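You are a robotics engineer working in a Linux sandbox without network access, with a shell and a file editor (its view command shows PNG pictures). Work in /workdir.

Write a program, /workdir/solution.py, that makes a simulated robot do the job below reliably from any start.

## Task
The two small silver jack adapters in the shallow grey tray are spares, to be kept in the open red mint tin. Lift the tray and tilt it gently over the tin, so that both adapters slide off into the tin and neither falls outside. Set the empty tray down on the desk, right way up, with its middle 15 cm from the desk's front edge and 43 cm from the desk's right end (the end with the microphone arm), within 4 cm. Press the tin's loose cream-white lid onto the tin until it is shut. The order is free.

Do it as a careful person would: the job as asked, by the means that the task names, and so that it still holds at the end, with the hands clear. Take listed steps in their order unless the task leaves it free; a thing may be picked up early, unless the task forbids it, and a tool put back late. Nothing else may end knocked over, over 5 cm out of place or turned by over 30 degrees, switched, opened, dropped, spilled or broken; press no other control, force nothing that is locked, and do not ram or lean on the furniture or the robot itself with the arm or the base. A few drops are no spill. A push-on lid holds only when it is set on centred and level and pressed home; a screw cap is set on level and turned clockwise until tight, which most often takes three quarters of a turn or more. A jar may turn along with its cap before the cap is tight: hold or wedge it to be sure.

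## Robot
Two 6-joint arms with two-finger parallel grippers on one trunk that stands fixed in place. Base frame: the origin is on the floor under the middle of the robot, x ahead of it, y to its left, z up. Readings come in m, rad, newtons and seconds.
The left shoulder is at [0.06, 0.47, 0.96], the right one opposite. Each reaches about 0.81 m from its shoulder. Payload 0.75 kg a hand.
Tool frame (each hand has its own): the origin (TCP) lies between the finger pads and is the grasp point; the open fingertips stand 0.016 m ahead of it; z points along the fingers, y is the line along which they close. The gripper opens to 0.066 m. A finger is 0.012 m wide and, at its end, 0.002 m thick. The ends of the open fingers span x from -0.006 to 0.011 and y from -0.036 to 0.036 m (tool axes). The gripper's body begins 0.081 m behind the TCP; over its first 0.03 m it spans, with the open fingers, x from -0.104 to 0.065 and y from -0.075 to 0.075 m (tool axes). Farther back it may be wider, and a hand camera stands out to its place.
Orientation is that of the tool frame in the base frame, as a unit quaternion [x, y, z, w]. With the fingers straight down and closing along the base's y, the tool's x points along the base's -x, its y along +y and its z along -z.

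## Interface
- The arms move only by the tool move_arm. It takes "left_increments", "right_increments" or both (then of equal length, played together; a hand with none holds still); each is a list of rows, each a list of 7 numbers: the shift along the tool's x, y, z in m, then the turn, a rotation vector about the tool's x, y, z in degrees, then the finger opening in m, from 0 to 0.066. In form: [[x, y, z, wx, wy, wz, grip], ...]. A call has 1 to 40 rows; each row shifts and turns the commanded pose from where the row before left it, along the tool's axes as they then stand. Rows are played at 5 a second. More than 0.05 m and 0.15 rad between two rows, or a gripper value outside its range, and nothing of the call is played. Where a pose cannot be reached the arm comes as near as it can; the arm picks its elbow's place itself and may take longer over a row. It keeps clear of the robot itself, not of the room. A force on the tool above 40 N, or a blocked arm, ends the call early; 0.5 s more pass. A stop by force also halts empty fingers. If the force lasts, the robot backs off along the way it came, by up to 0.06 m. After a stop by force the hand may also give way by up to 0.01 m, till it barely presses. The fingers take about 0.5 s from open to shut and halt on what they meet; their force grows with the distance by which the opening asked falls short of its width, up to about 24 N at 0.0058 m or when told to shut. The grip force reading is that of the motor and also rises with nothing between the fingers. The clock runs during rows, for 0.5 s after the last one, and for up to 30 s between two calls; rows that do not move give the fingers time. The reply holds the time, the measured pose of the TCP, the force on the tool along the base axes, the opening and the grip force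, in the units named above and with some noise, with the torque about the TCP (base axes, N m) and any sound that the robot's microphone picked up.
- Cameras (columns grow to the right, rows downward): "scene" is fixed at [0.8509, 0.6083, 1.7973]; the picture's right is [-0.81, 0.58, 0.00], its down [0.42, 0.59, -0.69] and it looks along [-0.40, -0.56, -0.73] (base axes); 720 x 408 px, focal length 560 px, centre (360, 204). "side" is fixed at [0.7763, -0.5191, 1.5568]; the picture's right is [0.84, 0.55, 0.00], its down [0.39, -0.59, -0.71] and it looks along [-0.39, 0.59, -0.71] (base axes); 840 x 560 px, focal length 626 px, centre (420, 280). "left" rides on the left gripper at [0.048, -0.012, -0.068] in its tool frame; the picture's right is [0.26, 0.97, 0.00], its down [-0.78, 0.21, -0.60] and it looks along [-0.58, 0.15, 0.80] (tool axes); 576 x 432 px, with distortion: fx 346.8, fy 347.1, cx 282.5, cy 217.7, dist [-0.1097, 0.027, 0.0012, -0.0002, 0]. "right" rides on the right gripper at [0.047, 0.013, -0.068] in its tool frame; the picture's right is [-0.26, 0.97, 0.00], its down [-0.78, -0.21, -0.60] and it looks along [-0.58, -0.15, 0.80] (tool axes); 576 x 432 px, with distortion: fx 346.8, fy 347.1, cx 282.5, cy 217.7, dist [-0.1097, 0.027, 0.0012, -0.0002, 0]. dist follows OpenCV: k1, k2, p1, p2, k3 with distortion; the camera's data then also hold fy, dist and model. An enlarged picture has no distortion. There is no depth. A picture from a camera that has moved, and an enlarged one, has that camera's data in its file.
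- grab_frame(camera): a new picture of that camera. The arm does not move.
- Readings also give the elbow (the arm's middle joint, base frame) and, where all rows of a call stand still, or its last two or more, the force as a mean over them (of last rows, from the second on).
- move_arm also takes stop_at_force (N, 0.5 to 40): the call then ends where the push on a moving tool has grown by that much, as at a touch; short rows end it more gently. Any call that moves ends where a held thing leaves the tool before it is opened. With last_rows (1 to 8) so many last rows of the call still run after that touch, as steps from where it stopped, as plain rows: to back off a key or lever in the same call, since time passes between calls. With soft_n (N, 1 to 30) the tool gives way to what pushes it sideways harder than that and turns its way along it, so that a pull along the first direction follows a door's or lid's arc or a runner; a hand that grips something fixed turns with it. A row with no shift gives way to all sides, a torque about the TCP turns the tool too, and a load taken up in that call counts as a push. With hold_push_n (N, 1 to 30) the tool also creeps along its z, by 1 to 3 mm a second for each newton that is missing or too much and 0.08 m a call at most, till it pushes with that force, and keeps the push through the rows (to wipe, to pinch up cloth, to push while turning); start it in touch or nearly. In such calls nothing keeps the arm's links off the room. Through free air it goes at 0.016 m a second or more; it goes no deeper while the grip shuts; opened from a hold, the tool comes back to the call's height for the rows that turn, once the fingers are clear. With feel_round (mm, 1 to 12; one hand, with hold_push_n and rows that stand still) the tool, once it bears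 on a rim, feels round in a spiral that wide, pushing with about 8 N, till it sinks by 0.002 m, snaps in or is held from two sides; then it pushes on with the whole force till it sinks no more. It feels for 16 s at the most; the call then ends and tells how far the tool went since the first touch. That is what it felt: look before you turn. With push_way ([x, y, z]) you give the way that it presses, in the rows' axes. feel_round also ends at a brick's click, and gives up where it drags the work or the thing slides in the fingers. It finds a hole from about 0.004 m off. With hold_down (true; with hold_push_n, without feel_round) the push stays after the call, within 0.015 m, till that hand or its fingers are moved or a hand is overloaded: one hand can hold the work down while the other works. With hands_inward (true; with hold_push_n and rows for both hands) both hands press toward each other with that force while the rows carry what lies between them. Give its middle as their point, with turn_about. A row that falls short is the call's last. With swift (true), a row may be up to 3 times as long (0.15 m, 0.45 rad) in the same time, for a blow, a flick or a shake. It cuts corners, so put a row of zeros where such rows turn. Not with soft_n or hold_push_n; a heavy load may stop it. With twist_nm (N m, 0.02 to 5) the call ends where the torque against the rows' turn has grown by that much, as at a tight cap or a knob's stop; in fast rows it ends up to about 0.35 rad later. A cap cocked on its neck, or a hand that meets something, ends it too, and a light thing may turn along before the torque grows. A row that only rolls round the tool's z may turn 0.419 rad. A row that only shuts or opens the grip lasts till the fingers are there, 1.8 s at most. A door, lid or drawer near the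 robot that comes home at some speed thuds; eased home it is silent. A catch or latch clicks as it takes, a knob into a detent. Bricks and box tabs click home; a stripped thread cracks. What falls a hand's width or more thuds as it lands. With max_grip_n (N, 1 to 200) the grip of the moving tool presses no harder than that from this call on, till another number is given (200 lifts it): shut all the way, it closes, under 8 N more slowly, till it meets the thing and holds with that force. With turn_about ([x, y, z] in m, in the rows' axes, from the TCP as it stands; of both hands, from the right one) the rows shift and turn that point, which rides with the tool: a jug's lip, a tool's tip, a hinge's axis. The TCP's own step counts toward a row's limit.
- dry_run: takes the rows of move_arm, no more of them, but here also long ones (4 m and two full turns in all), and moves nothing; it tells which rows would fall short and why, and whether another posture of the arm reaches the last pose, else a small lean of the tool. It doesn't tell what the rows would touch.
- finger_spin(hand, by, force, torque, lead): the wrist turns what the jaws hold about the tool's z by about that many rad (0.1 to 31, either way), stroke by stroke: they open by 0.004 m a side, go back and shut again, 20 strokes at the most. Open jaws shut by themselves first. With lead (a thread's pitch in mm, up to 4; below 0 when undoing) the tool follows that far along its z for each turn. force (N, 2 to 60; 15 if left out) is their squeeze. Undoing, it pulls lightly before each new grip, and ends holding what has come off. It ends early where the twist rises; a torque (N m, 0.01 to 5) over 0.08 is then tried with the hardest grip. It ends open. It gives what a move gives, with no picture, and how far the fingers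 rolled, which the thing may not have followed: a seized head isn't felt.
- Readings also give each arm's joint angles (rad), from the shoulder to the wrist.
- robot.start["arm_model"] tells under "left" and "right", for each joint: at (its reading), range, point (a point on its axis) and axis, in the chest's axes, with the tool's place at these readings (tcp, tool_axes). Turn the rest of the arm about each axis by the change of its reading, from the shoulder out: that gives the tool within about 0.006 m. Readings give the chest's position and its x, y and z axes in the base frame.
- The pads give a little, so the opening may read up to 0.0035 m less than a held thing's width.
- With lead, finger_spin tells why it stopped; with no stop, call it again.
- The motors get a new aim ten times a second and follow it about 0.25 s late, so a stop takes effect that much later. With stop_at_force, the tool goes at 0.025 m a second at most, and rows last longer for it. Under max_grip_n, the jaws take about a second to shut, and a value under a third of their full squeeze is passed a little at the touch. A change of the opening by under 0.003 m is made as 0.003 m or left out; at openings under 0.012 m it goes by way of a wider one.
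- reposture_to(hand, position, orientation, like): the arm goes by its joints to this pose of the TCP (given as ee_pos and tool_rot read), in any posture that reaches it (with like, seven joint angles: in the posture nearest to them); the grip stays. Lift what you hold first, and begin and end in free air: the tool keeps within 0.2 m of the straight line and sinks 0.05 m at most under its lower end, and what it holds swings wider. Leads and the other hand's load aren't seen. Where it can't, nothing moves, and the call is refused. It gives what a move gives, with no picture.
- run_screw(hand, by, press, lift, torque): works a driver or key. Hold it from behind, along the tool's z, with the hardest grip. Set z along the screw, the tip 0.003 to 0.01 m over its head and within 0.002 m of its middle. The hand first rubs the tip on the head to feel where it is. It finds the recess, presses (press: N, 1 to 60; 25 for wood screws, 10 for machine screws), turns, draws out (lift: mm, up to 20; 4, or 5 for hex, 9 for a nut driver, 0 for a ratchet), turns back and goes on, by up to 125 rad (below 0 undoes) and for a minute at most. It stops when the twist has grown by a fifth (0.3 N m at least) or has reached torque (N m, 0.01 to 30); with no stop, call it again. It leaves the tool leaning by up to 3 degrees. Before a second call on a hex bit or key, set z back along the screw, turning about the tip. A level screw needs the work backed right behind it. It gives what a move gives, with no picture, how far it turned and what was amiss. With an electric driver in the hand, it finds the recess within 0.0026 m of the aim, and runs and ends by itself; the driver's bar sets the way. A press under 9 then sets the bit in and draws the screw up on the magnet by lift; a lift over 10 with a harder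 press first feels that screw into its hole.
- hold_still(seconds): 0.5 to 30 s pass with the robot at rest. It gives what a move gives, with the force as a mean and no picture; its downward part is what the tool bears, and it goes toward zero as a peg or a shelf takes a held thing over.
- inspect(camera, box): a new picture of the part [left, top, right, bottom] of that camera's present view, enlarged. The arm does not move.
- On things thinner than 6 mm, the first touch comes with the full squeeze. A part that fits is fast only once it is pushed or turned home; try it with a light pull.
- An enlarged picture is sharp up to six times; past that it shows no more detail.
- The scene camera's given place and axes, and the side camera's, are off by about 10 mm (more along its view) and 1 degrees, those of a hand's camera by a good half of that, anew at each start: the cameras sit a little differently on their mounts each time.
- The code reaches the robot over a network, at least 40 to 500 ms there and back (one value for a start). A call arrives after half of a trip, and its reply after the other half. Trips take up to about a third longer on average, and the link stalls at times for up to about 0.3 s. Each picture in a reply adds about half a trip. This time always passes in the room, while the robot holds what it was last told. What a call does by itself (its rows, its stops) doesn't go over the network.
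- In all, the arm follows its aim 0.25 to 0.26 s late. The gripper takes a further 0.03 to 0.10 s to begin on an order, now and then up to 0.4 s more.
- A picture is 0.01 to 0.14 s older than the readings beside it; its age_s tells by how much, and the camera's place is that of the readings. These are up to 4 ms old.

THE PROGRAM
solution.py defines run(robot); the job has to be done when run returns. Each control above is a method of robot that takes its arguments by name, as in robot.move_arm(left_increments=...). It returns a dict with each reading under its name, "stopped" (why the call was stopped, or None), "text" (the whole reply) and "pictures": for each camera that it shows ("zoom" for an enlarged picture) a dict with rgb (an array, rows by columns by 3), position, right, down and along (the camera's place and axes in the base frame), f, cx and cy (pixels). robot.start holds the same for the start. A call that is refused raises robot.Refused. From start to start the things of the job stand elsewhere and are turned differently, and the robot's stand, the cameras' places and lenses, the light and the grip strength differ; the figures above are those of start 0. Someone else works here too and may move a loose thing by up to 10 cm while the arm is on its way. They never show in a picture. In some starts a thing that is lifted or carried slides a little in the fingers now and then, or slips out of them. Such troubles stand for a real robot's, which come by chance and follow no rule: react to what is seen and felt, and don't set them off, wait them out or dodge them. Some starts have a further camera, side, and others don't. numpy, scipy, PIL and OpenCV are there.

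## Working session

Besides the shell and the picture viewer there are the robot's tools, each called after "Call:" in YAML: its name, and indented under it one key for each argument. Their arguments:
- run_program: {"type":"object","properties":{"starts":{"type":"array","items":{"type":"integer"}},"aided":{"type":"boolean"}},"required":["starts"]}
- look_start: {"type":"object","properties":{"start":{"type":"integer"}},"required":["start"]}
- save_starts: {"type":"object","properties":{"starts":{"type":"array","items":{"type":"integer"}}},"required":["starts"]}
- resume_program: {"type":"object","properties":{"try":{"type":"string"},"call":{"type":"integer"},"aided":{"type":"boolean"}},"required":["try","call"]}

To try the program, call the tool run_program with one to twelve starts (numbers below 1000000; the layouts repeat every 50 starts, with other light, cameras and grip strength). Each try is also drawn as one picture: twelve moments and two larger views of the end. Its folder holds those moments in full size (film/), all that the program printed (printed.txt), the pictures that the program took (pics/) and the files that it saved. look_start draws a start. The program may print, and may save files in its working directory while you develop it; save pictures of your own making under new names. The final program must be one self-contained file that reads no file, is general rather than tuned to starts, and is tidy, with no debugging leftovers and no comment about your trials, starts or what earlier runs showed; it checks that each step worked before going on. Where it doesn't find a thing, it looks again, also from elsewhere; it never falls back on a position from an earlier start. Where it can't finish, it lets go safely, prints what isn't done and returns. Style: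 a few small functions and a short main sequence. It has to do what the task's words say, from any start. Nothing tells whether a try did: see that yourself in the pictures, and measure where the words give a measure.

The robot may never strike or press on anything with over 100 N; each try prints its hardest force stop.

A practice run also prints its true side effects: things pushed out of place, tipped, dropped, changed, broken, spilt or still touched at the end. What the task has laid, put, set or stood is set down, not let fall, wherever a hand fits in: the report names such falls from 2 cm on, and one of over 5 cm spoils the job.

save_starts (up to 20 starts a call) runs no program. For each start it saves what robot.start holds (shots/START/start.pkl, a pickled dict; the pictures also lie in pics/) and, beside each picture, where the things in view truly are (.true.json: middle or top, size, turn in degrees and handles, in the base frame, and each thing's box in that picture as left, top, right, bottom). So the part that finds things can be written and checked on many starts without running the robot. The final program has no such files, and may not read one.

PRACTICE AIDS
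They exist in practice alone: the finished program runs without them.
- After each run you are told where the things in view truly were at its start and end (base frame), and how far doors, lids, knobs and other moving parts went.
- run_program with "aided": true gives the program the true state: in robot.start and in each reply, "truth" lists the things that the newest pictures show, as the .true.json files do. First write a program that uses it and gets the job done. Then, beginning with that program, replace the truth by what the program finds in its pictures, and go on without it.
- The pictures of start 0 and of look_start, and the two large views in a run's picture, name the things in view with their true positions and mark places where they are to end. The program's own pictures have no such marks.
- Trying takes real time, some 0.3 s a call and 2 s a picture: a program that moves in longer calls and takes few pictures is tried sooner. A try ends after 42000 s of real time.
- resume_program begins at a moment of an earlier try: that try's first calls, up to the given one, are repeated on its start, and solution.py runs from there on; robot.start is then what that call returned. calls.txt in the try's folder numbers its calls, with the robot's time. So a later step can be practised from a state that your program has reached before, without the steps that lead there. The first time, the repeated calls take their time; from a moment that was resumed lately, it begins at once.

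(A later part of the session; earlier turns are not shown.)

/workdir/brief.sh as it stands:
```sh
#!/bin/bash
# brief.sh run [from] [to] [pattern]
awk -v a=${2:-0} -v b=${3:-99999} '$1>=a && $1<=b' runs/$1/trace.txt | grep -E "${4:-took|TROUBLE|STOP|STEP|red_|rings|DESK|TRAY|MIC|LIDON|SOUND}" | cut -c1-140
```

Call:
run_program:
  starts: [125,135,136,137,138,139,150,151,152,153,154,155]
  aided: true

```text
start 125: the program ran to its end; ended at 528 s after 450 calls; force stops 2, the hardest at 41 N; side effects: none; picture: runs/063_start125/film.png
truly, at the start (base frame, m): badge blank tray middle [0.5, -0.18, 0.807], turned -90.0 degrees; mint tin middle [0.598, 0.013, 0.835], turned 69.0 degrees; jack adapter middle [0.5, -0.196, 0.809], turned -90.0 degrees; jack adapter middle [0.509, -0.171, 0.809], turned -90.0 degrees; studio desk top [0.52, -0.01, 0.8], turned -90.0 degrees; microphone boom middle [0.522, -0.336, 1.223], turned to 45.0 degrees (shut -5.0, open 45.0); mint tin lid middle [0.5, 0.1, 0.806], turned -90.0 degrees; headphones middle [0.521, 0.345, 0.842], turned -70.0 degrees
truly, at the end (base frame, m): badge blank tray middle [0.47, -0.296, 0.807], turned -117.0 degrees; mint tin middle [0.612, 0.007, 0.835], turned 62.0 degrees; jack adapter middle [0.623, 0.007, 0.808], turned 70.0 degrees; jack adapter middle [0.601, 0.015, 0.808], turned 59.0 degrees; studio desk top [0.52, -0.01, 0.8], turned -90.0 degrees; headphones middle [0.521, 0.345, 0.842], turned -70.0 degrees; right arrow key middle [0.367, -0.091, 0.678], slid to -0.0 (shut 0.0, open 0.002); down arrow key middle [0.367, -0.072, 0.678], slid to -0.0 (shut 0.0, open 0.002); headphone lead middle [0.495, 0.523, 0.808]; microphone arm middle [0.395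, -0.629, 0.965], turned to -20.0 degrees (shut -20.0, open 80.0); up arrow key middle [0.387, -0.072, 0.678], slid to -0.0 (shut 0.0, open 0.002); left arrow key middle [0.367, -0.052, 0.678], slid to -0.0 (shut 0.0, open 0.002); microphone boom middle [0.522, -0.336, 1.223], turned to 45.0 degrees (shut -5.0, open 45.0); computer mouse middle [0.44, -0.48, 0.679], turned -98.0 degrees; right control key middle [0.367, 0.004, 0.678], slid to -0.0 (shut 0.0, open 0.002); right shift key middle [0.391, -0.006, 0.678], slid to -0.0 (shut 0.0, open 0.002)
truly, parts that move: microphone boom turns from -5 (shut) to 45 (open) degrees: 45 at the start, 45 to 45 on the way, 45 at the end; left alt key slides from 0 (shut) to 2 (open) mm: -0 at the start, -0 to -0 on the way, -0 at the end; left control key slides from 0 (shut) to 2 (open) mm: -0 at the start, -0 to -0 on the way, -0 at the end; function key slides from 0 (shut) to 2 (open) mm: -0 at the start, -0 to -0 on the way, -0 at the end; space bar slides from 0 (shut) to 2 (open) mm: -0 at the start, -0 to -0 on the way, -0 at the end; m key slides from 0 (shut) to 2 (open) mm: -0 at the start, -0 to -0 on the way, -0 at the end; comma key slides from 0 (shut) to 2 (open) mm: -0 at the start, -0 to -0 on the way, -0 at the end; full stop key slides from 0 (shut) to 2 (open) mm: -0 at the start, -0 to -0 on the way, -0 at the end
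Trouble: the lid is not heard to snap home.
The job is done.

start 135: the program ran to its end; ended at 554 s after 382 calls; force stops 0; side effects: none; picture: runs/063_start135/film.png
truly, at the start (base frame, m): badge blank tray middle [0.5, -0.18, 0.807], turned -90.0 degrees; mint tin middle [0.412, 0.052, 0.835], turned -95.0 degrees; jack adapter middle [0.5, -0.196, 0.809], turned -90.0 degrees; jack adapter middle [0.509, -0.171, 0.809], turned -90.0 degrees; studio desk top [0.52, -0.01, 0.8], turned -90.0 degrees; microphone boom middle [0.522, -0.336, 1.223], turned to 45.0 degrees (shut -5.0, open 45.0); mint tin lid middle [0.5, 0.1, 0.806], turned -90.0 degrees; headphones middle [0.521, 0.345, 0.842], turned -70.0 degrees
truly, at the end (base frame, m): badge blank tray middle [0.47, -0.307, 0.807], turned -119.0 degrees; mint tin middle [0.402, 0.053, 0.835], turned -95.0 degrees; jack adapter middle [0.396, 0.047, 0.808], turned 91.0 degrees; jack adapter middle [0.415, 0.054, 0.808], turned 84.0 degrees; studio desk top [0.52, -0.01, 0.8], turned -90.0 degrees; headphones middle [0.521, 0.345, 0.842], turned -70.0 degrees; mint tin lid middle [0.402, 0.053, 0.876], turned -93.0 degrees; right arrow key middle [0.367, -0.091, 0.678], slid to -0.0 (shut 0.0, open 0.002); down arrow key middle [0.367, -0.072, 0.678], slid to -0.0 (shut 0.0, open 0.002); microphone arm middle [0.395, -0.629, 0.965], turned to -20.0 degrees (shut -20.0, open 80.0); up arrow key middle [0.387, -0.072, 0.678], slid to -0.0 (shut 0.0, open 0.002); microphone boom middle [0.522, -0.336, 1.223], turned to 45.0 degrees (shut -5.0, open 45.0); headphone lead middle [0.495, 0.523, 0.808]; left arrow key middle [0.367, -0.052, 0.678], slid to -0.0 (shut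 0.0, open 0.002); space bar middle [0.367, 0.11, 0.678], slid to -0.0 (shut 0.0, open 0.002); computer mouse middle [0.44, -0.48, 0.679], turned -98.0 degrees
truly, parts that move: microphone boom turns from -5 (shut) to 45 (open) degrees: 45 at the start, 45 to 45 on the way, 45 at the end; left alt key slides from 0 (shut) to 2 (open) mm: -0 at the start, -0 to -0 on the way, -0 at the end; function key slides from 0 (shut) to 2 (open) mm: -0 at the start, -0 to -0 on the way, -0 at the end; left control key slides from 0 (shut) to 2 (open) mm: -0 at the start, -0 to -0 on the way, -0 at the end; space bar slides from 0 (shut) to 2 (open) mm: -0 at the start, -0 to -0 on the way, -0 at the end; n key slides from 0 (shut) to 2 (open) mm: -0 at the start, -0 to -0 on the way, -0 at the end; m key slides from 0 (shut) to 2 (open) mm: -0 at the start, -0 to -0 on the way, -0 at the end; comma key slides from 0 (shut) to 2 (open) mm: -0 at the start, -0 to -0 on the way, -0 at the end
Trouble: the lid is not heard to snap home.
The job is done.

start 136: the program ran to its end; ended at 536 s after 413 calls; force stops 0; side effects: none; picture: runs/063_start136/film.png
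truly, at the start (base frame, m): badge blank tray middle [0.5, -0.08, 0.807], turned -90.0 degrees; mint tin middle [0.565, 0.072, 0.835], turned -153.0 degrees; jack adapter middle [0.5, -0.096, 0.809], turned -90.0 degrees; jack adapter middle [0.509, -0.071, 0.809], turned -90.0 degrees; studio desk top [0.52, 0.09, 0.8], turned -90.0 degrees; microphone boom middle [0.522, -0.236, 1.223], turned to 45.0 degrees (shut -5.0, open 45.0); mint tin lid middle [0.5, 0.2, 0.806], turned -90.0 degrees; headphones middle [0.521, 0.445, 0.842], turned -70.0 degrees
truly, at the end (base frame, m): badge blank tray middle [0.496, -0.211, 0.807], turned -118.0 degrees; mint tin middle [0.577, 0.065, 0.835], turned -144.0 degrees; jack adapter middle [0.585, 0.063, 0.808], turned 15.0 degrees; jack adapter middle [0.567, 0.076, 0.808], turned 36.0 degrees; studio desk top [0.52, 0.09, 0.8], turned -90.0 degrees; microphone arm middle [0.395, -0.529, 0.965], turned to -20.0 degrees (shut -20.0, open 80.0); headphones middle [0.521, 0.445, 0.842], turned -70.0 degrees; computer mouse middle [0.44, -0.38, 0.679], turned -98.0 degrees; microphone boom middle [0.522, -0.236, 1.223], turned to 45.0 degrees (shut -5.0, open 45.0); computer keyboard middle [0.409, 0.17, 0.667], turned -90.0 degrees; apostrophe key middle [0.412, 0.12, 0.678], slid to -0.0 (shut 0.0, open 0.002); right shift key middle [0.391, 0.094, 0.678], slid to -0.0 (shut 0.0, open 0.002); right arrow key middle [0.367, 0.009, 0.678], slid to -0.0 (shut 0.0, open 0.002); mint tin lid middle [0.577, 0.065, 0.876], turned -145.0 degrees; enter key middle [0.412, 0.087, 0.678], slid to -0.0 (shut 0.0, open 0.002); left arrow key middle [0.367, 0.048, 0.678], slid to -0.0 (shut 0.0, open 0.002)
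truly, parts that move: microphone boom turns from -5 (shut) to 45 (open) degrees: 45 at the start, 45 to 45 on the way, 45 at the end; microphone arm turns from -20 (shut) to 80 (open) degrees: -20 at the start, -20 to -20 on the way, -20 at the end; left arrow key slides from 0 (shut) to 2 (open) mm: -0 at the start, -0 to -0 on the way, -0 at the end; down arrow key slides from 0 (shut) to 2 (open) mm: -0 at the start, -0 to -0 on the way, -0 at the end; up arrow key slides from 0 (shut) to 2 (open) mm: -0 at the start, -0 to -0 on the way, -0 at the end; right arrow key slides from 0 (shut) to 2 (open) mm: -0 at the start, -0 to -0 on the way, -0 at the end; space bar slides from 0 (shut) to 2 (open) mm: -0 at the start, -0 to -0 on the way, -0 at the end; right alt key slides from 0 (shut) to 2 (open) mm: -0 at the start, -0 to -0 on the way, -0 at the end
Trouble: the right arm has stopped in row 1 (right hand): the held thing left the tool; the commanded pose is now the measured one.
The job is done.

start 137: the program ran to its end; ended at 382 s after 323 calls; force stops 0; side effects: none; picture: runs/063_start137/film.png
truly, at the start (base frame, m): badge blank tray middle [0.45, -0.08, 0.807], turned -90.0 degrees; mint tin middle [0.521, 0.104, 0.835], turned -87.0 degrees; jack adapter middle [0.45, -0.096, 0.809], turned -90.0 degrees; jack adapter middle [0.459, -0.071, 0.809], turned -90.0 degrees; studio desk top [0.47, 0.09, 0.8], turned -90.0 degrees; microphone boom middle [0.472, -0.236, 1.223], turned to 45.0 degrees (shut -5.0, open 45.0); mint tin lid middle [0.45, 0.2, 0.806], turned -90.0 degrees; gate pedal footswitch middle [0.616, -0.092, 0.847], slid to -0.0 (shut 0.0, open 0.004)
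truly, at the end (base frame, m): badge blank tray middle [0.422, -0.192, 0.807], turned -112.0 degrees; mint tin middle [0.528, 0.102, 0.835], turned -90.0 degrees; jack adapter middle [0.527, 0.12, 0.819], turned -178.0 degrees; jack adapter middle [0.529, 0.091, 0.808], turned 140.0 degrees; studio desk top [0.47, 0.09, 0.8], turned -90.0 degrees; microphone arm middle [0.344, -0.529, 0.965], turned to -20.0 degrees (shut -20.0, open 80.0); headphones middle [0.471, 0.444, 0.842], turned -70.0 degrees; computer mouse middle [0.39, -0.38, 0.679], turned -98.0 degrees; microphone boom middle [0.472, -0.236, 1.223], turned to 45.0 degrees (shut -5.0, open 45.0); mint tin lid middle [0.528, 0.102, 0.876], turned -88.0 degrees; right alt key middle [0.317, 0.134, 0.678], slid to -0.0 (shut 0.0, open 0.002); computer keyboard middle [0.359, 0.17, 0.667], turned -90.0 degrees; right control key middle [0.317, 0.104, 0.678], slid to -0.0 (shut 0.0, open 0.002); right arrow key middle [0.317, 0.009, 0.678], slid to -0.0 (shut 0.0, open 0.002); vocal microphone lead middle [0.498, -0.558, 0.824]; left arrow key middle [0.317, 0.048, 0.678], slid to -0.0 (shut 0.0, open 0.002)
truly, parts that move: microphone boom turns from -5 (shut) to 45 (open) degrees: 45 at the start, 45 to 45 on the way, 45 at the end; gate pedal footswitch slides from 0 (shut) to 4 (open) mm: -0 at the start, -0 to -0 on the way, -0 at the end; microphone arm turns from -20 (shut) to 80 (open) degrees: -20 at the start, -20 to -20 on the way, -20 at the end; space bar slides from 0 (shut) to 2 (open) mm: -0 at the start, -0 to -0 on the way, -0 at the end; n key slides from 0 (shut) to 2 (open) mm: -0 at the start, -0 to -0 on the way, -0 at the end; m key slides from 0 (shut) to 2 (open) mm: -0 at the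 start, -0 to -0 on the way, -0 at the end; b key slides from 0 (shut) to 2 (open) mm: -0 at the start, -0 to -0 on the way, -0 at the end; comma key slides from 0 (shut) to 2 (open) mm: -0 at the start, -0 to -0 on the way, -0 at the end
The job is done.

start 138: the program ran to its end; ended at 647 s after 511 calls; force stops 0; side effects: none; picture: runs/063_start138/film.png
truly, at the start (base frame, m): badge blank tray middle [0.4, -0.13, 0.807], turned -90.0 degrees; mint tin middle [0.547, 0.079, 0.835], turned -82.0 degrees; jack adapter middle [0.4, -0.146, 0.809], turned -90.0 degrees; jack adapter middle [0.409, -0.121, 0.809], turned -90.0 degrees; studio desk top [0.42, 0.04, 0.8], turned -90.0 degrees; microphone boom middle [0.422, -0.286, 1.223], turned to 45.0 degrees (shut -5.0, open 45.0); mint tin lid middle [0.4, 0.15, 0.806], turned -90.0 degrees; gate pedal footswitch middle [0.566, -0.142, 0.847], slid to -0.0 (shut 0.0, open 0.004); preamp power switch middle [0.632, -0.24, 0.911], turned to 38.0 degrees (shut 0.0, open 38.0); preamp phantom switch middle [0.632, -0.285, 0.902], turned to -0.0 degrees (shut 0.0, open 38.0); chorus pedal footswitch middle [0.596, -0.067, 0.847], slid to -0.0 (shut 0.0, open 0.004); gate pedal middle [0.6, -0.145, 0.82], turned -95.0 degrees; gate pedal depth knob middle [0.633, -0.163, 0.848], turned to 108.0 degrees (shut 0.0, open 270.0); preamp pad switch middle [0.632, -0.33, 0.902], turned to -0.0 degrees (shut 0.0, open 38.0); gate pedal level knob middle [0.635, -0.133, 0.848], turned to 108.0 degrees (shut 0.0, open 270.0); headphones middle [0.421, 0.394, 0.842], turned -70.0 degrees
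truly, at the end (base frame, m): badge blank tray middle [0.394, -0.265, 0.807], turned -110.0 degrees; mint tin middle [0.529, 0.083, 0.835], turned -82.0 degrees; jack adapter middle [0.515, 0.083, 0.808], turned 99.0 degrees; jack adapter middle [0.529, 0.086, 0.808], turned 102.0 degrees; studio desk top [0.42, 0.04, 0.8], turned -90.0 degrees; headphones middle [0.421, 0.394, 0.842], turned -70.0 degrees; microphone arm middle [0.294, -0.579, 0.965], turned to -20.0 degrees (shut -20.0, open 80.0); microphone boom middle [0.422, -0.286, 1.223], turned to 45.0 degrees (shut -5.0, open 45.0); space bar middle [0.267, 0.16, 0.678], slid to -0.0 (shut 0.0, open 0.002); right arrow key middle [0.267, -0.041, 0.678], slid to -0.0 (shut 0.0, open 0.002); headphone lead middle [0.396, 0.573, 0.808]; gate pedal footswitch middle [0.566, -0.142, 0.847], slid to -0.0 (shut 0.0, open 0.004); mint tin lid middle [0.529, 0.083, 0.876], turned 98.0 degrees; down arrow key middle [0.267, -0.022, 0.678], slid to -0.0 (shut 0.0, open 0.002); computer keyboard middle [0.309, 0.12, 0.667], turned -90.0 degrees; left arrow key middle [0.267, -0.002, 0.678], slid to -0.0 (shut 0.0, open 0.002)
truly, parts that move: microphone boom turns from -5 (shut) to 45 (open) degrees: 45 at the start, 45 to 45 on the way, 45 at the end; gate pedal footswitch slides from 0 (shut) to 4 (open) mm: -0 at the start, -0 to -0 on the way, -0 at the end; preamp power switch turns from 0 (shut) to 38 (open) degrees: 38 at the start, 38 to 38 on the way, 38 at the end; preamp phantom switch turns from 0 (shut) to 38 (open) degrees: -0 at the start, -0 to -0 on the way, -0 at the end; chorus pedal footswitch slides from 0 (shut) to 4 (open) mm: -0 at the start, -0 to -0 on the way, -0 at the end; gate pedal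 depth knob turns from 0 (shut) to 270 (open) degrees: 108 at the start, 108 to 108 on the way, 108 at the end; preamp pad switch turns from 0 (shut) to 38 (open) degrees: -0 at the start, -0 to -0 on the way, -0 at the end; gate pedal level knob turns from 0 (shut) to 270 (open) degrees: 108 at the start, 108 to 108 on the way, 108 at the end
Trouble: the right arm has stopped in row 8 (right hand): the held thing left the tool; the commanded pose is now the measured one.
Trouble: the lid is not seen where it should be.
The job is done.

start 139: the simulator could not run this start; take another

start 150: the program ran to its end; ended at 464 s after 398 calls; force stops 0; side effects: none; picture: runs/063_start150/film.png
truly, at the start (base frame, m): badge blank tray middle [0.5, -0.18, 0.807], turned -90.0 degrees; mint tin middle [0.623, 0.044, 0.835], turned 93.0 degrees; jack adapter middle [0.5, -0.196, 0.809], turned -90.0 degrees; jack adapter middle [0.509, -0.171, 0.809], turned -90.0 degrees; studio desk top [0.52, -0.01, 0.8], turned -90.0 degrees; microphone boom middle [0.522, -0.336, 1.223], turned to 45.0 degrees (shut -5.0, open 45.0); mint tin lid middle [0.5, 0.1, 0.806], turned -90.0 degrees; headphones middle [0.521, 0.345, 0.842], turned -70.0 degrees
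truly, at the end (base frame, m): badge blank tray middle [0.488, -0.292, 0.807], turned -111.0 degrees; mint tin middle [0.618, 0.049, 0.835], turned 114.0 degrees; jack adapter middle [0.604, 0.047, 0.808], turned 112.0 degrees; jack adapter middle [0.614, 0.052, 0.808], turned -63.0 degrees; studio desk top [0.52, -0.01, 0.8], turned -90.0 degrees; headphones middle [0.521, 0.345, 0.842], turned -70.0 degrees; right arrow key middle [0.367, -0.091, 0.678], slid to -0.0 (shut 0.0, open 0.002); microphone arm middle [0.395, -0.629, 0.965], turned to -20.0 degrees (shut -20.0, open 80.0); down arrow key middle [0.367, -0.072, 0.678], slid to -0.0 (shut 0.0, open 0.002); microphone boom middle [0.522, -0.336, 1.223], turned to 45.0 degrees (shut -5.0, open 45.0); headphone lead middle [0.495, 0.523, 0.808]; up arrow key middle [0.387, -0.072, 0.678], slid to -0.0 (shut 0.0, open 0.002); left arrow key middle [0.367, -0.052, 0.678], slid to -0.0 (shut 0.0, open 0.002); space bar middle [0.367, 0.11, 0.678], slid to -0.0 (shut 0.0, open 0.002); computer mouse middle [0.44, -0.48, 0.679], turned -98.0 degrees; right control key middle [0.367, 0.004, 0.678], slid to -0.0 (shut 0.0, open 0.002)
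truly, parts that move: microphone boom turns from -5 (shut) to 45 (open) degrees: 45 at the start, 45 to 45 on the way, 45 at the end; left alt key slides from 0 (shut) to 2 (open) mm: -0 at the start, -0 to -0 on the way, -0 at the end; function key slides from 0 (shut) to 2 (open) mm: -0 at the start, -0 to -0 on the way, -0 at the end; left control key slides from 0 (shut) to 2 (open) mm: -0 at the start, -0 to -0 on the way, -0 at the end; space bar slides from 0 (shut) to 2 (open) mm: -0 at the start, -0 to -0 on the way, -0 at the end; right alt key slides from 0 (shut) to 2 (open) mm: -0 at the start, -0 to -0 on the way, -0 at the end; z key slides from 0 (shut) to 2 (open) mm: -0 at the start, -0 to -0 on the way, -0 at the end; x key slides from 0 (shut) to 2 (open) mm: -0 at the start, -0 to -0 on the way, -0 at the end
Trouble: the right arm has stopped in row 7 (right hand): the held thing left the tool; the commanded pose is now the measured one.
The job is done.

start 151: the program ran to its end; ended at 574 s after 425 calls; force stops 0; side effects: red tin was pushed out of place; picture: runs/063_start151/film.png
truly, at the start (base frame, m): badge blank tray middle [0.5, -0.13, 0.807], turned -90.0 degrees; mint tin middle [0.579, 0.003, 0.835], turned 19.0 degrees; jack adapter middle [0.5, -0.146, 0.809], turned -90.0 degrees; jack adapter middle [0.509, -0.121, 0.809], turned -90.0 degrees; studio desk top [0.52, 0.04, 0.8], turned -90.0 degrees; microphone boom middle [0.522, -0.286, 1.223], turned to 45.0 degrees (shut -5.0, open 45.0); mint tin lid middle [0.5, 0.15, 0.806], turned -90.0 degrees; microphone arm middle [0.394, -0.579, 0.965], turned to -20.0 degrees (shut -20.0, open 80.0)
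truly, at the end (base frame, m): badge blank tray middle [0.48, -0.242, 0.807], turned -113.0 degrees; mint tin middle [0.424, -0.004, 0.835], turned 81.0 degrees; jack adapter middle [0.409, -0.006, 0.808], turned 83.0 degrees; jack adapter middle [0.43, -0.007, 0.808], turned 109.0 degrees; studio desk top [0.52, 0.04, 0.8], turned -90.0 degrees; headphones middle [0.521, 0.394, 0.842], turned -70.0 degrees; mint tin lid middle [0.424, -0.004, 0.876], turned -98.0 degrees; microphone arm middle [0.394, -0.579, 0.965], turned to -20.0 degrees (shut -20.0, open 80.0); microphone boom middle [0.522, -0.286, 1.223], turned to 45.0 degrees (shut -5.0, open 45.0); computer mouse middle [0.44, -0.43, 0.679], turned -98.0 degrees; right arrow key middle [0.367, -0.041, 0.678], slid to -0.0 (shut 0.0, open 0.002); down arrow key middle [0.367, -0.022, 0.678], slid to -0.0 (shut 0.0, open 0.002); up arrow key middle [0.387, -0.022, 0.678], slid to -0.0 (shut 0.0, open 0.002); computer keyboard middle [0.409, 0.12, 0.667], turned -90.0 degrees; headphone lead middle [0.496, 0.573, 0.808]
truly, parts that move: microphone boom turns from -5 (shut) to 45 (open) degrees: 45 at the start, 45 to 45 on the way, 45 at the end; microphone arm turns from -20 (shut) to 80 (open) degrees: -20 at the start, -20 to -20 on the way, -20 at the end; function key slides from 0 (shut) to 2 (open) mm: -0 at the start, -0 to -0 on the way, -0 at the end; space bar slides from 0 (shut) to 2 (open) mm: -0 at the start, -0 to -0 on the way, -0 at the end; left alt key slides from 0 (shut) to 2 (open) mm: -0 at the start, -0 to -0 on the way, -0 at the end; left control key slides from 0 (shut) to 2 (open) mm: -0 at the start, -0 to -0 on the way, -0 at the end; right alt key slides from 0 (shut) to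 2 (open) mm: -0 at the start, -0 to -0 on the way, -0 at the end; slash key slides from 0 (shut) to 2 (open) mm: -0 at the start, -0 to -0 on the way, -0 at the end
Trouble: the tin is not seen where it should be.
Trouble: the lid is out of reach.
Trouble: the lid is out of reach.
Trouble: the lid is out of reach.
Trouble: the lid is out of reach.
Trouble: the lid is out of reach.
Trouble: the lid is out of reach.
Trouble: the lid is out of reach.
Trouble: the lid is out of reach.
Trouble: the lid is out of reach.
Trouble: the lid is out of reach.
Not done: putting the tin back with its lid shut.

start 152: the program ran to its end; ended at 436 s after 346 calls; force stops 1, the hardest at 40 N; side effects: none; picture: runs/063_start152/film.png
truly, at the start (base frame, m): badge blank tray middle [0.4, -0.18, 0.807], turned -90.0 degrees; mint tin middle [0.509, 0.019, 0.835], turned 78.0 degrees; jack adapter middle [0.4, -0.196, 0.809], turned -90.0 degrees; jack adapter middle [0.409, -0.171, 0.809], turned -90.0 degrees; studio desk top [0.42, -0.01, 0.8], turned -90.0 degrees; microphone boom middle [0.422, -0.336, 1.223], turned to 45.0 degrees (shut -5.0, open 45.0); mint tin lid middle [0.4, 0.1, 0.806], turned -90.0 degrees; headphones middle [0.421, 0.344, 0.842], turned -70.0 degrees; gate pedal footswitch middle [0.566, -0.192, 0.847], slid to -0.0 (shut 0.0, open 0.004); chorus pedal footswitch middle [0.596, -0.117, 0.847], slid to -0.0 (shut 0.0, open 0.004); pick box lid middle [0.62, -0.035, 0.849], turned -78.0 degrees
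truly, at the end (base frame, m): badge blank tray middle [0.383, -0.287, 0.807], turned -116.0 degrees; mint tin middle [0.462, -0.048, 0.835], turned 80.0 degrees; jack adapter middle [0.449, -0.051, 0.808], turned 80.0 degrees; jack adapter middle [0.463, -0.05, 0.808], turned 73.0 degrees; studio desk top [0.42, -0.01, 0.8], turned -90.0 degrees; headphones middle [0.421, 0.344, 0.842], turned -70.0 degrees; microphone boom middle [0.422, -0.336, 1.223], turned to 45.0 degrees (shut -5.0, open 45.0); headphone lead middle [0.396, 0.523, 0.808]; mint tin lid middle [0.462, -0.048, 0.876], turned -101.0 degrees; right arrow key middle [0.267, -0.091, 0.678], slid to -0.0 (shut 0.0, open 0.002); microphone arm middle [0.294, -0.629, 0.965], turned to -20.0 degrees (shut -20.0, open 80.0); down arrow key middle [0.267, -0.072, 0.678], slid to -0.0 (shut 0.0, open 0.002); left arrow key middle [0.267, -0.052, 0.678], slid to -0.0 (shut 0.0, open 0.002); gate pedal footswitch middle [0.566, -0.192, 0.847], slid to -0.0 (shut 0.0, open 0.004); space bar middle [0.267, 0.11, 0.678], slid to -0.0 (shut 0.0, open 0.002); right control key middle [0.267, 0.004, 0.678], slid to -0.0 (shut 0.0, open 0.002)
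truly, parts that move: microphone boom turns from -5 (shut) to 45 (open) degrees: 45 at the start, 45 to 45 on the way, 45 at the end; gate pedal footswitch slides from 0 (shut) to 4 (open) mm: -0 at the start, -0 to -0 on the way, -0 at the end; chorus pedal footswitch slides from 0 (shut) to 4 (open) mm: -0 at the start, -0 to -0 on the way, -0 at the end; microphone arm turns from -20 (shut) to 80 (open) degrees: -20 at the start, -20 to -20 on the way, -20 at the end; monitor controller mono switch turns from 0 (shut) to 38 (open) degrees: -0 at the start, -0 to -0 on the way, -0 at the end; monitor controller mute switch turns from 0 (shut) to 38 (open) degrees: -0 at the start, -0 to -0 on the way, -0 at the end; left alt key slides from 0 (shut) to 2 (open) mm: -0 at the start, -0 to -0 on the way, -0 at the end; function key slides from 0 (shut) to 2 (open) mm: -0 at the start, -0 to -0 on the way, -0 at the end
Trouble: the tin is not seen where it should be.
The job is done.

start 153: the program ran to its end; ended at 504 s after 405 calls; force stops 0; side effects: none; picture: runs/063_start153/film.png
truly, at the start (base frame, m): badge blank tray middle [0.45, -0.13, 0.807], turned -90.0 degrees; mint tin middle [0.351, 0.049, 0.835], turned 151.0 degrees; jack adapter middle [0.45, -0.146, 0.809], turned -90.0 degrees; jack adapter middle [0.459, -0.121, 0.809], turned -90.0 degrees; studio desk top [0.47, 0.04, 0.8], turned -90.0 degrees; microphone boom middle [0.472, -0.286, 1.223], turned to 45.0 degrees (shut -5.0, open 45.0); mint tin lid middle [0.45, 0.15, 0.806], turned -90.0 degrees; headphones middle [0.471, 0.395, 0.842], turned -70.0 degrees
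truly, at the end (base frame, m): badge blank tray middle [0.435, -0.262, 0.807], turned -118.0 degrees; mint tin middle [0.355, 0.047, 0.835], turned 150.0 degrees; jack adapter middle [0.359, 0.05, 0.808], turned 146.0 degrees; jack adapter middle [0.352, 0.033, 0.808], turned 159.0 degrees; studio desk top [0.47, 0.04, 0.8], turned -90.0 degrees; headphones middle [0.471, 0.395, 0.842], turned -70.0 degrees; mint tin lid middle [0.355, 0.047, 0.876], turned -30.0 degrees; microphone arm middle [0.345, -0.579, 0.965], turned to -20.0 degrees (shut -20.0, open 80.0); microphone boom middle [0.472, -0.286, 1.223], turned to 45.0 degrees (shut -5.0, open 45.0); computer mouse middle [0.39, -0.43, 0.679], turned -98.0 degrees; right arrow key middle [0.317, -0.041, 0.678], slid to -0.0 (shut 0.0, open 0.002); headphone lead middle [0.445, 0.573, 0.808]; right alt key middle [0.317, 0.084, 0.678], slid to -0.0 (shut 0.0, open 0.002); down arrow key middle [0.317, -0.022, 0.678], slid to -0.0 (shut 0.0, open 0.002); computer keyboard middle [0.359, 0.12, 0.667], turned -90.0 degrees; left arrow key middle [0.317, -0.002, 0.678], slid to -0.0 (shut 0.0, open 0.002)
truly, parts that move: microphone boom turns from -5 (shut) to 45 (open) degrees: 45 at the start, 45 to 45 on the way, 45 at the end; microphone arm turns from -20 (shut) to 80 (open) degrees: -20 at the start, -20 to -20 on the way, -20 at the end; right control key slides from 0 (shut) to 2 (open) mm: -0 at the start, -0 to -0 on the way, -0 at the end; right arrow key slides from 0 (shut) to 2 (open) mm: -0 at the start, -0 to -0 on the way, -0 at the end; down arrow key slides from 0 (shut) to 2 (open) mm: -0 at the start, -0 to -0 on the way, -0 at the end; left arrow key slides from 0 (shut) to 2 (open) mm: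 -0 at the start, -0 to -0 on the way, -0 at the end; up arrow key slides from 0 (shut) to 2 (open) mm: -0 at the start, -0 to -0 on the way, -0 at the end; function key slides from 0 (shut) to 2 (open) mm: -0 at the start, -0 to -0 on the way, -0 at the end
Trouble: the right arm has stopped in row 6 (right hand): the held thing left the tool; the commanded pose is now the measured one.
Trouble: the tin is not back in its place with its lid shut.
The job is done.

start 154: the program ran to its end; ended at 578 s after 433 calls; force stops 0; side effects: none; picture: runs/063_start154/film.png
truly, at the start (base frame, m): badge blank tray middle [0.4, -0.18, 0.807], turned -90.0 degrees; mint tin middle [0.514, 0.035, 0.835], turned 129.0 degrees; jack adapter middle [0.4, -0.196, 0.809], turned -90.0 degrees; jack adapter middle [0.409, -0.171, 0.809], turned -90.0 degrees; studio desk top [0.42, -0.01, 0.8], turned -90.0 degrees; microphone boom middle [0.422, -0.336, 1.223], turned to 45.0 degrees (shut -5.0, open 45.0); mint tin lid middle [0.4, 0.1, 0.806], turned -90.0 degrees; headphones middle [0.421, 0.344, 0.842], turned -70.0 degrees; gate pedal footswitch middle [0.566, -0.192, 0.847], slid to -0.0 (shut 0.0, open 0.004); preamp power switch middle [0.632, -0.29, 0.911], turned to 38.0 degrees (shut 0.0, open 38.0); chorus pedal footswitch middle [0.596, -0.117, 0.847], slid to -0.0 (shut 0.0, open 0.004); gate pedal middle [0.6, -0.195, 0.82], turned -95.0 degrees; preamp phantom switch middle [0.632, -0.335, 0.902], turned to -0.0 degrees (shut 0.0, open 38.0); gate pedal depth knob middle [0.633, -0.213, 0.848], turned to 108.0 degrees (shut 0.0, open 270.0); gate pedal level knob middle [0.635, -0.183, 0.848], turned to 108.0 degrees (shut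 0.0, open 270.0)
truly, at the end (base frame, m): badge blank tray middle [0.376, -0.297, 0.807], turned -115.0 degrees; mint tin middle [0.509, 0.106, 0.835], turned 125.0 degrees; jack adapter middle [0.509, 0.113, 0.808], turned -31.0 degrees; jack adapter middle [0.495, 0.102, 0.808], turned 133.0 degrees; studio desk top [0.42, -0.01, 0.8], turned -90.0 degrees; headphones middle [0.421, 0.344, 0.842], turned -70.0 degrees; microphone boom middle [0.422, -0.336, 1.223], turned to 45.0 degrees (shut -5.0, open 45.0); headphone lead middle [0.396, 0.523, 0.808]; right arrow key middle [0.267, -0.091, 0.678], slid to -0.0 (shut 0.0, open 0.002); microphone arm middle [0.294, -0.629, 0.965], turned to -20.0 degrees (shut -20.0, open 80.0); mint tin lid middle [0.509, 0.106, 0.876], turned -55.0 degrees; down arrow key middle [0.267, -0.072, 0.678], slid to -0.0 (shut 0.0, open 0.002); left arrow key middle [0.267, -0.052, 0.678], slid to -0.0 (shut 0.0, open 0.002); gate pedal footswitch middle [0.566, -0.192, 0.847], slid to -0.0 (shut 0.0, open 0.004); right control key middle [0.267, 0.004, 0.678], slid to -0.0 (shut 0.0, open 0.002); gate pedal middle [0.6, -0.195, 0.82], turned -95.0 degrees
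truly, parts that move: microphone boom turns from -5 (shut) to 45 (open) degrees: 45 at the start, 45 to 45 on the way, 45 at the end; gate pedal footswitch slides from 0 (shut) to 4 (open) mm: -0 at the start, -0 to -0 on the way, -0 at the end; preamp power switch turns from 0 (shut) to 38 (open) degrees: 38 at the start, 38 to 38 on the way, 38 at the end; chorus pedal footswitch slides from 0 (shut) to 4 (open) mm: -0 at the start, -0 to -0 on the way, -0 at the end; preamp phantom switch turns from 0 (shut) to 38 (open) degrees: -0 at the start, -0 to -0 on the way, -0 at the end; gate pedal depth knob turns from 0 (shut) to 270 (open) degrees: 108 at the start, 108 to 108 on the way, 108 at the end; gate pedal level knob turns from 0 (shut) to 270 (open) degrees: 108 at the start, 108 to 108 on the way, 108 at the end; right arrow key slides from 0 (shut) to 2 (open) mm: -0 at the start, -0 to -0 on the way, -0 at the end
Trouble: the tin is not seen where it should be.
Trouble: the right arm has stopped in row 4 (right hand): the held thing left the tool; the commanded pose is now the measured one.
The job is done.

start 155: the program ran to its end; ended at 423 s after 327 calls; force stops 0; side effects: none; picture: runs/063_start155/film.png
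truly, at the start (base frame, m): badge blank tray middle [0.5, -0.18, 0.807], turned -90.0 degrees; mint tin middle [0.564, -0.014, 0.835], turned 71.0 degrees; jack adapter middle [0.5, -0.196, 0.809], turned -90.0 degrees; jack adapter middle [0.509, -0.171, 0.809], turned -90.0 degrees; studio desk top [0.52, -0.01, 0.8], turned -90.0 degrees; microphone boom middle [0.522, -0.336, 1.223], turned to 45.0 degrees (shut -5.0, open 45.0); mint tin lid middle [0.5, 0.1, 0.806], turned -90.0 degrees; headphones middle [0.521, 0.344, 0.842], turned -70.0 degrees
truly, at the end (base frame, m): badge blank tray middle [0.491, -0.303, 0.807], turned -112.0 degrees; mint tin middle [0.562, -0.02, 0.835], turned 71.0 degrees; jack adapter middle [0.564, -0.023, 0.808], turned 64.0 degrees; jack adapter middle [0.553, -0.015, 0.827], turned -32.0 degrees; studio desk top [0.52, -0.01, 0.8], turned -90.0 degrees; headphones middle [0.521, 0.344, 0.842], turned -70.0 degrees; right arrow key middle [0.367, -0.091, 0.678], slid to -0.0 (shut 0.0, open 0.002); down arrow key middle [0.367, -0.072, 0.678], slid to -0.0 (shut 0.0, open 0.002); microphone arm middle [0.394, -0.629, 0.965], turned to -20.0 degrees (shut -20.0, open 80.0); up arrow key middle [0.387, -0.072, 0.678], slid to -0.0 (shut 0.0, open 0.002); microphone boom middle [0.522, -0.336, 1.223], turned to 45.0 degrees (shut -5.0, open 45.0); left arrow key middle [0.367, -0.052, 0.678], slid to -0.0 (shut 0.0, open 0.002); headphone lead middle [0.496, 0.523, 0.808]; computer mouse middle [0.44, -0.48, 0.679], turned -98.0 degrees; right shift key middle [0.391, -0.006, 0.678], slid to -0.0 (shut 0.0, open 0.002); mint tin lid middle [0.562, -0.02, 0.876], turned -109.0 degrees
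truly, parts that move: microphone boom turns from -5 (shut) to 45 (open) degrees: 45 at the start, 45 to 45 on the way, 45 at the end; left alt key slides from 0 (shut) to 2 (open) mm: -0 at the start, -0 to -0 on the way, -0 at the end; function key slides from 0 (shut) to 2 (open) mm: -0 at the start, -0 to -0 on the way, -0 at the end; left control key slides from 0 (shut) to 2 (open) mm: -0 at the start, -0 to -0 on the way, -0 at the end; space bar slides from 0 (shut) to 2 (open) mm: -0 at the start, -0 to -0 on the way, -0 at the end; m key slides from 0 (shut) to 2 (open) mm: -0 at the start, -0 to -0 on the way, -0 at the end; comma key slides from 0 (shut) to 2 (open) mm: -0 at the start, -0 to -0 on the way, -0 at the end; full stop key slides from 0 (shut) to 2 (open) mm: -0 at the start, -0 to -0 on the way, -0 at the end
The job is done.
```

```bash
cd /workdir; for r in 151 152 154; do echo == $r; ./brief.sh 063_start$r 0 9999 "took|TROUBLE|STOP|STEP|red_|LIDON|SOUND" | head -22; done; grep -E "examine|search" runs/063_start151/trace.txt | head -20
```

```text
== 151
34 ==== STEP survey True [('tin', '579,3,800', 19), ('lid', '500,150,800', -90)]
54 took tray right lean 20 to 495,-251,800/0,0,65
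75 take TROUBLE the tin is not seen where it should be
104 took tin left lean 40 to 430,-0,800/0,0,85
142 took tray right lean 25 to 476,-6,947/-65,0,84
238 ==== STEP fill_tin True [('tin', '425,-4,800', 81), ('lid', '500,150,800', -90)]
242 ==== STEP place_tray True [('tin', '425,-4,800', 81), ('lid', '500,150,800', -90)]
262 took lid left lean 20 to 431,-3,895/0,0,-96
297 LIDON -0,0,71/0,0,1
309 SOUND heard: snap
315 ==== STEP shut_tin True [('tin', '424,-4,800', 81), ('lid', '424,-4,870', -98)]
325 take TROUBLE the lid is out of reach
336 take TROUBLE the lid is out of reach
347 take TROUBLE the lid is out of reach
358 take TROUBLE the lid is out of reach
369 take TROUBLE the lid is out of reach
380 take TROUBLE the lid is out of reach
391 take TROUBLE the lid is out of reach
402 take TROUBLE the lid is out of reach
413 take TROUBLE the lid is out of reach
424 take TROUBLE the lid is out of reach
425 ==== STEP return_tin False [('tin', '424,-4,800', 81), ('lid', '424,-4,870', -98)]
== 152
33 ==== STEP survey True [('tin', '509,19,800', 78), ('lid', '400,100,800', -90)]
54 took tray right lean 20 to 393,-290,800/0,0,65
78 take TROUBLE the tin is not seen where it should be
97 took tin right lean 20 to 430,-10,800/0,0,85
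138 took tray right lean 25 to 470,-23,947/-65,0,85
235 ==== STEP fill_tin True [('tin', '428,-20,800', 83), ('lid', '400,100,800', -90)]
239 ==== STEP place_tray True [('tin', '428,-20,800', 83), ('lid', '400,100,800', -90)]
259 took lid left lean 20 to 425,-20,895/0,0,-95
291 LIDON 0,-1,71/0,0,-2
307 SOUND heard: snap
308 STOP left elbow 67 stopped in row 1 (left hand): the force on the tool passed its limit at 40 N (th
308 move TROUBLE the left arm has stopped in row 1 (left hand): the force on the tool passed its limit at 40 N (the readings are from after 
309 ==== STEP shut_tin True [('tin', '428,-23,800', 83), ('lid', '428,-23,870', -98)]
327 took lid right lean 20 to 462,-43,870/0,0,80
345 ==== STEP return_tin True [('tin', '462,-48,800', 80), ('lid', '462,-48,870', -101)]
== 154
33 ==== STEP survey True [('tin', '514,35,800', 129), ('lid', '400,100,800', -90)]
54 took tray right lean 20 to 395,-306,800/0,0,65
75 take TROUBLE the tin is not seen where it should be
96 took tin left lean 30 to 430,-30,800/0,0,-95
137 took tray right lean 25 to 480,-44,947/-65,0,85
141 STOP right elbow 112 stopped in row 4 (right hand): the held thing left the tool; the commanded pose 
141 move TROUBLE the right arm has stopped in row 4 (right hand): the held thing left the tool; the commanded pose is now the measured one
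186 took tray right lean 25 to 482,-43,947/-65,-0,85
308 ==== STEP fill_tin True [('tin', '433,-21,800', 90), ('lid', '400,100,800', -90)]
312 ==== STEP place_tray True [('tin', '433,-21,800', 90), ('lid', '400,100,800', -90)]
335 took lid left lean 30 to 438,-38,895/0,0,85
373 LIDON 2,2,70/0,0,0
387 SOUND heard: snap
392 ==== STEP shut_tin True [('tin', '432,-24,800', 90), ('lid', '432,-24,870', -89)]
415 took lid left lean 30 to 508,97,870/0,0,-59
432 ==== STEP return_tin True [('tin', '509,106,800', 125), ('lid', '509,106,870', -55)]
7 #2 search tray 0.83 501,-133,793/1,-0,90 G 2,-1,-7 E 1,-3,-7/-0
16 #5 examine tray 0.65 503,-129,796/1,-1,90 G 3,-5,-4 E 3,1,-4/-0
27 #9 search lid 1.00 510,173,793/-1,0,94 G 11,-1,-7 E 10,23,-7/4
31 #11 search tin 0.91 595,27,795/0,-1,-158 G -3,0,-5 E 17,25,-5/3
34 #12 examine lid 0.97 504,153,794/1,1,93 G 6,-2,-6 E 4,3,-6/3
38 #13 examine tray 0.65 503,-129,796/1,-1,90 G 3,-3,-4 E 3,1,-4/-0
42 #15 examine tray 0.65 503,-129,796/1,-1,90 G 3,-3,-4 E 3,0,-4/-0
69 #17 examine tray 0.65 494,-246,796/1,-0,66 G -1,-4,-4 E 3,-0,-4/-1
73 #19 examine tin 0.86 585,4,796/0,0,18 G -13,-8,-4 E 6,1,-4/-1
80 #21 examine tray 0.69 494,-246,796/1,-0,66 G -3,-6,-4 E 3,-0,-4/-1
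84 #23 examine tin 0.94 634,89,796/1,-1,19 G -32,-29,-4 E 7,2,-4/-1
87 #24 examine tin 0.88 634,88,797/1,-1,19 G -24,-19,-3 E 7,1,-3/-1
92 #25 examine tin 0.92 634,87,793/1,-1,-157 G -12,-1,-7 E 7,2,-7/3
123 #28 examine tin 0.97 432,-1,793/-1,-1,-96 G -4,5,-7 E 8,2,-7/4
130 #30 examine tray 0.68 494,-246,796/1,-0,66 G -3,-6,-4 E 3,-0,-4/-1
231 #53 examine tray 0.61 482,-242,796/1,-0,66 G -3,-5,-4 E 3,0,-4/-1
241 #57 examine tray 0.67 483,-242,796/1,-0,66 G -2,-6,-4 E 3,-0,-4/-1
247 #59 examine tin 0.97 431,-3,793/1,1,84 G -7,8,-7 E 7,2,-7/3
250 #60 examine lid 0.95 504,153,793/1,1,93 G 9,-2,-7 E 4,3,-7/3
318 #71 examine lid 0.96 428,0,864/1,1,85 G 6,-5,-6 E 4,4,-6/3
```

```bash
cd /workdir && for r in 125 135 138 153; do echo == $r; ./brief.sh 063_start$r 200 9999 "took|TROUBLE|STOP|STEP|red_|LIDON|SOUND" | head -22; done
```

```text
== 125
258 ==== STEP fill_tin True [('tin', '429,-13,800', 82), ('lid', '500,100,800', -90)]
262 ==== STEP place_tray True [('tin', '429,-13,800', 82), ('lid', '500,100,800', -90)]
283 took lid left lean 30 to 433,-40,895/0,0,80
323 LIDON -3,-1,70/0,0,0
341 STOP left elbow 63 stopped in row 1 (left hand): the force on the tool passed its limit at 40 N (th
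341 move TROUBLE the left arm has stopped in row 1 (left hand): the force on the tool passed its limit at 40 N (the readings are from after 
357 took lid left lean 40 to 431,-41,895/0,0,80
361 red_unchanged 0.40
391 LIDON -3,1,70/0,0,-1
411 STOP left elbow 62 stopped in row 1 (left hand): the force on the tool passed its limit at 41 N (th
411 move TROUBLE the left arm has stopped in row 1 (left hand): the force on the tool passed its limit at 41 N (the readings are from after 
411 SOUND heard: snap
412 ==== STEP shut_tin True [('tin', '435,-20,800', 81), ('lid', '435,-23,870', -100)]
429 took lid right lean 50 to 604,21,870/0,0,64
449 ==== STEP return_tin True [('tin', '612,7,800', 62), ('lid', '611,5,870', -118)]
== 135
248 ==== STEP fill_tin True [('tin', '410,47,800', -93), ('lid', '500,100,800', -90)]
253 ==== STEP place_tray True [('tin', '410,47,800', -93), ('lid', '500,100,800', -90)]
273 took lid left lean 20 to 413,46,895/0,0,-92
305 LIDON -3,-0,70/0,0,-0
338 took lid left lean 10 to 408,48,895/0,0,88
342 red_unchanged 0.30
357 SOUND heard: snap
363 LIDON 0,0,70/0,0,2
378 ==== STEP shut_tin True [('tin', '402,53,800', -95), ('lid', '402,53,870', -93)]
381 ==== STEP return_tin True [('tin', '402,53,800', -95), ('lid', '402,53,870', -93)]
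== 138
206 took tray right lean 25 to 468,-11,947/-65,0,85
312 ==== STEP fill_tin True [('tin', '419,-18,800', -87), ('lid', '400,150,800', -90)]
330 took tray right lean 20 to 392,-256,800/0,0,65
347 ==== STEP place_tray True [('tin', '419,-18,800', -87), ('lid', '400,150,800', -90)]
369 took lid left lean 20 to 421,-14,895/0,0,-91
378 set_lid TROUBLE the lid is not seen where it should be
418 took lid left lean 20 to 421,-14,895/0,0,-90
450 LIDON 0,0,71/0,0,0
469 SOUND heard: snap
474 ==== STEP shut_tin True [('tin', '417,-15,800', -86), ('lid', '417,-15,870', 94)]
495 took lid left lean 30 to 525,83,870/0,0,-86
510 ==== STEP return_tin True [('tin', '529,83,800', -82), ('lid', '529,83,870', 98)]
== 153
264 ==== STEP fill_tin True [('tin', '430,6,800', 86), ('lid', '450,150,800', -90)]
268 ==== STEP place_tray True [('tin', '430,6,800', 86), ('lid', '450,150,800', -90)]
286 took lid left lean 20 to 436,1,895/0,0,-94
315 LIDON 0,0,71/0,0,-0
325 SOUND heard: snap
330 ==== STEP shut_tin True [('tin', '430,6,800', 88), ('lid', '430,6,870', -92)]
349 took lid left lean 20 to 357,44,870/0,0,-29
389 took lid left lean 10 to 357,44,870/0,0,-29
404 ==== STEP return_tin True [('tin', '355,47,800', 150), ('lid', '355,47,870', -30)]
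```

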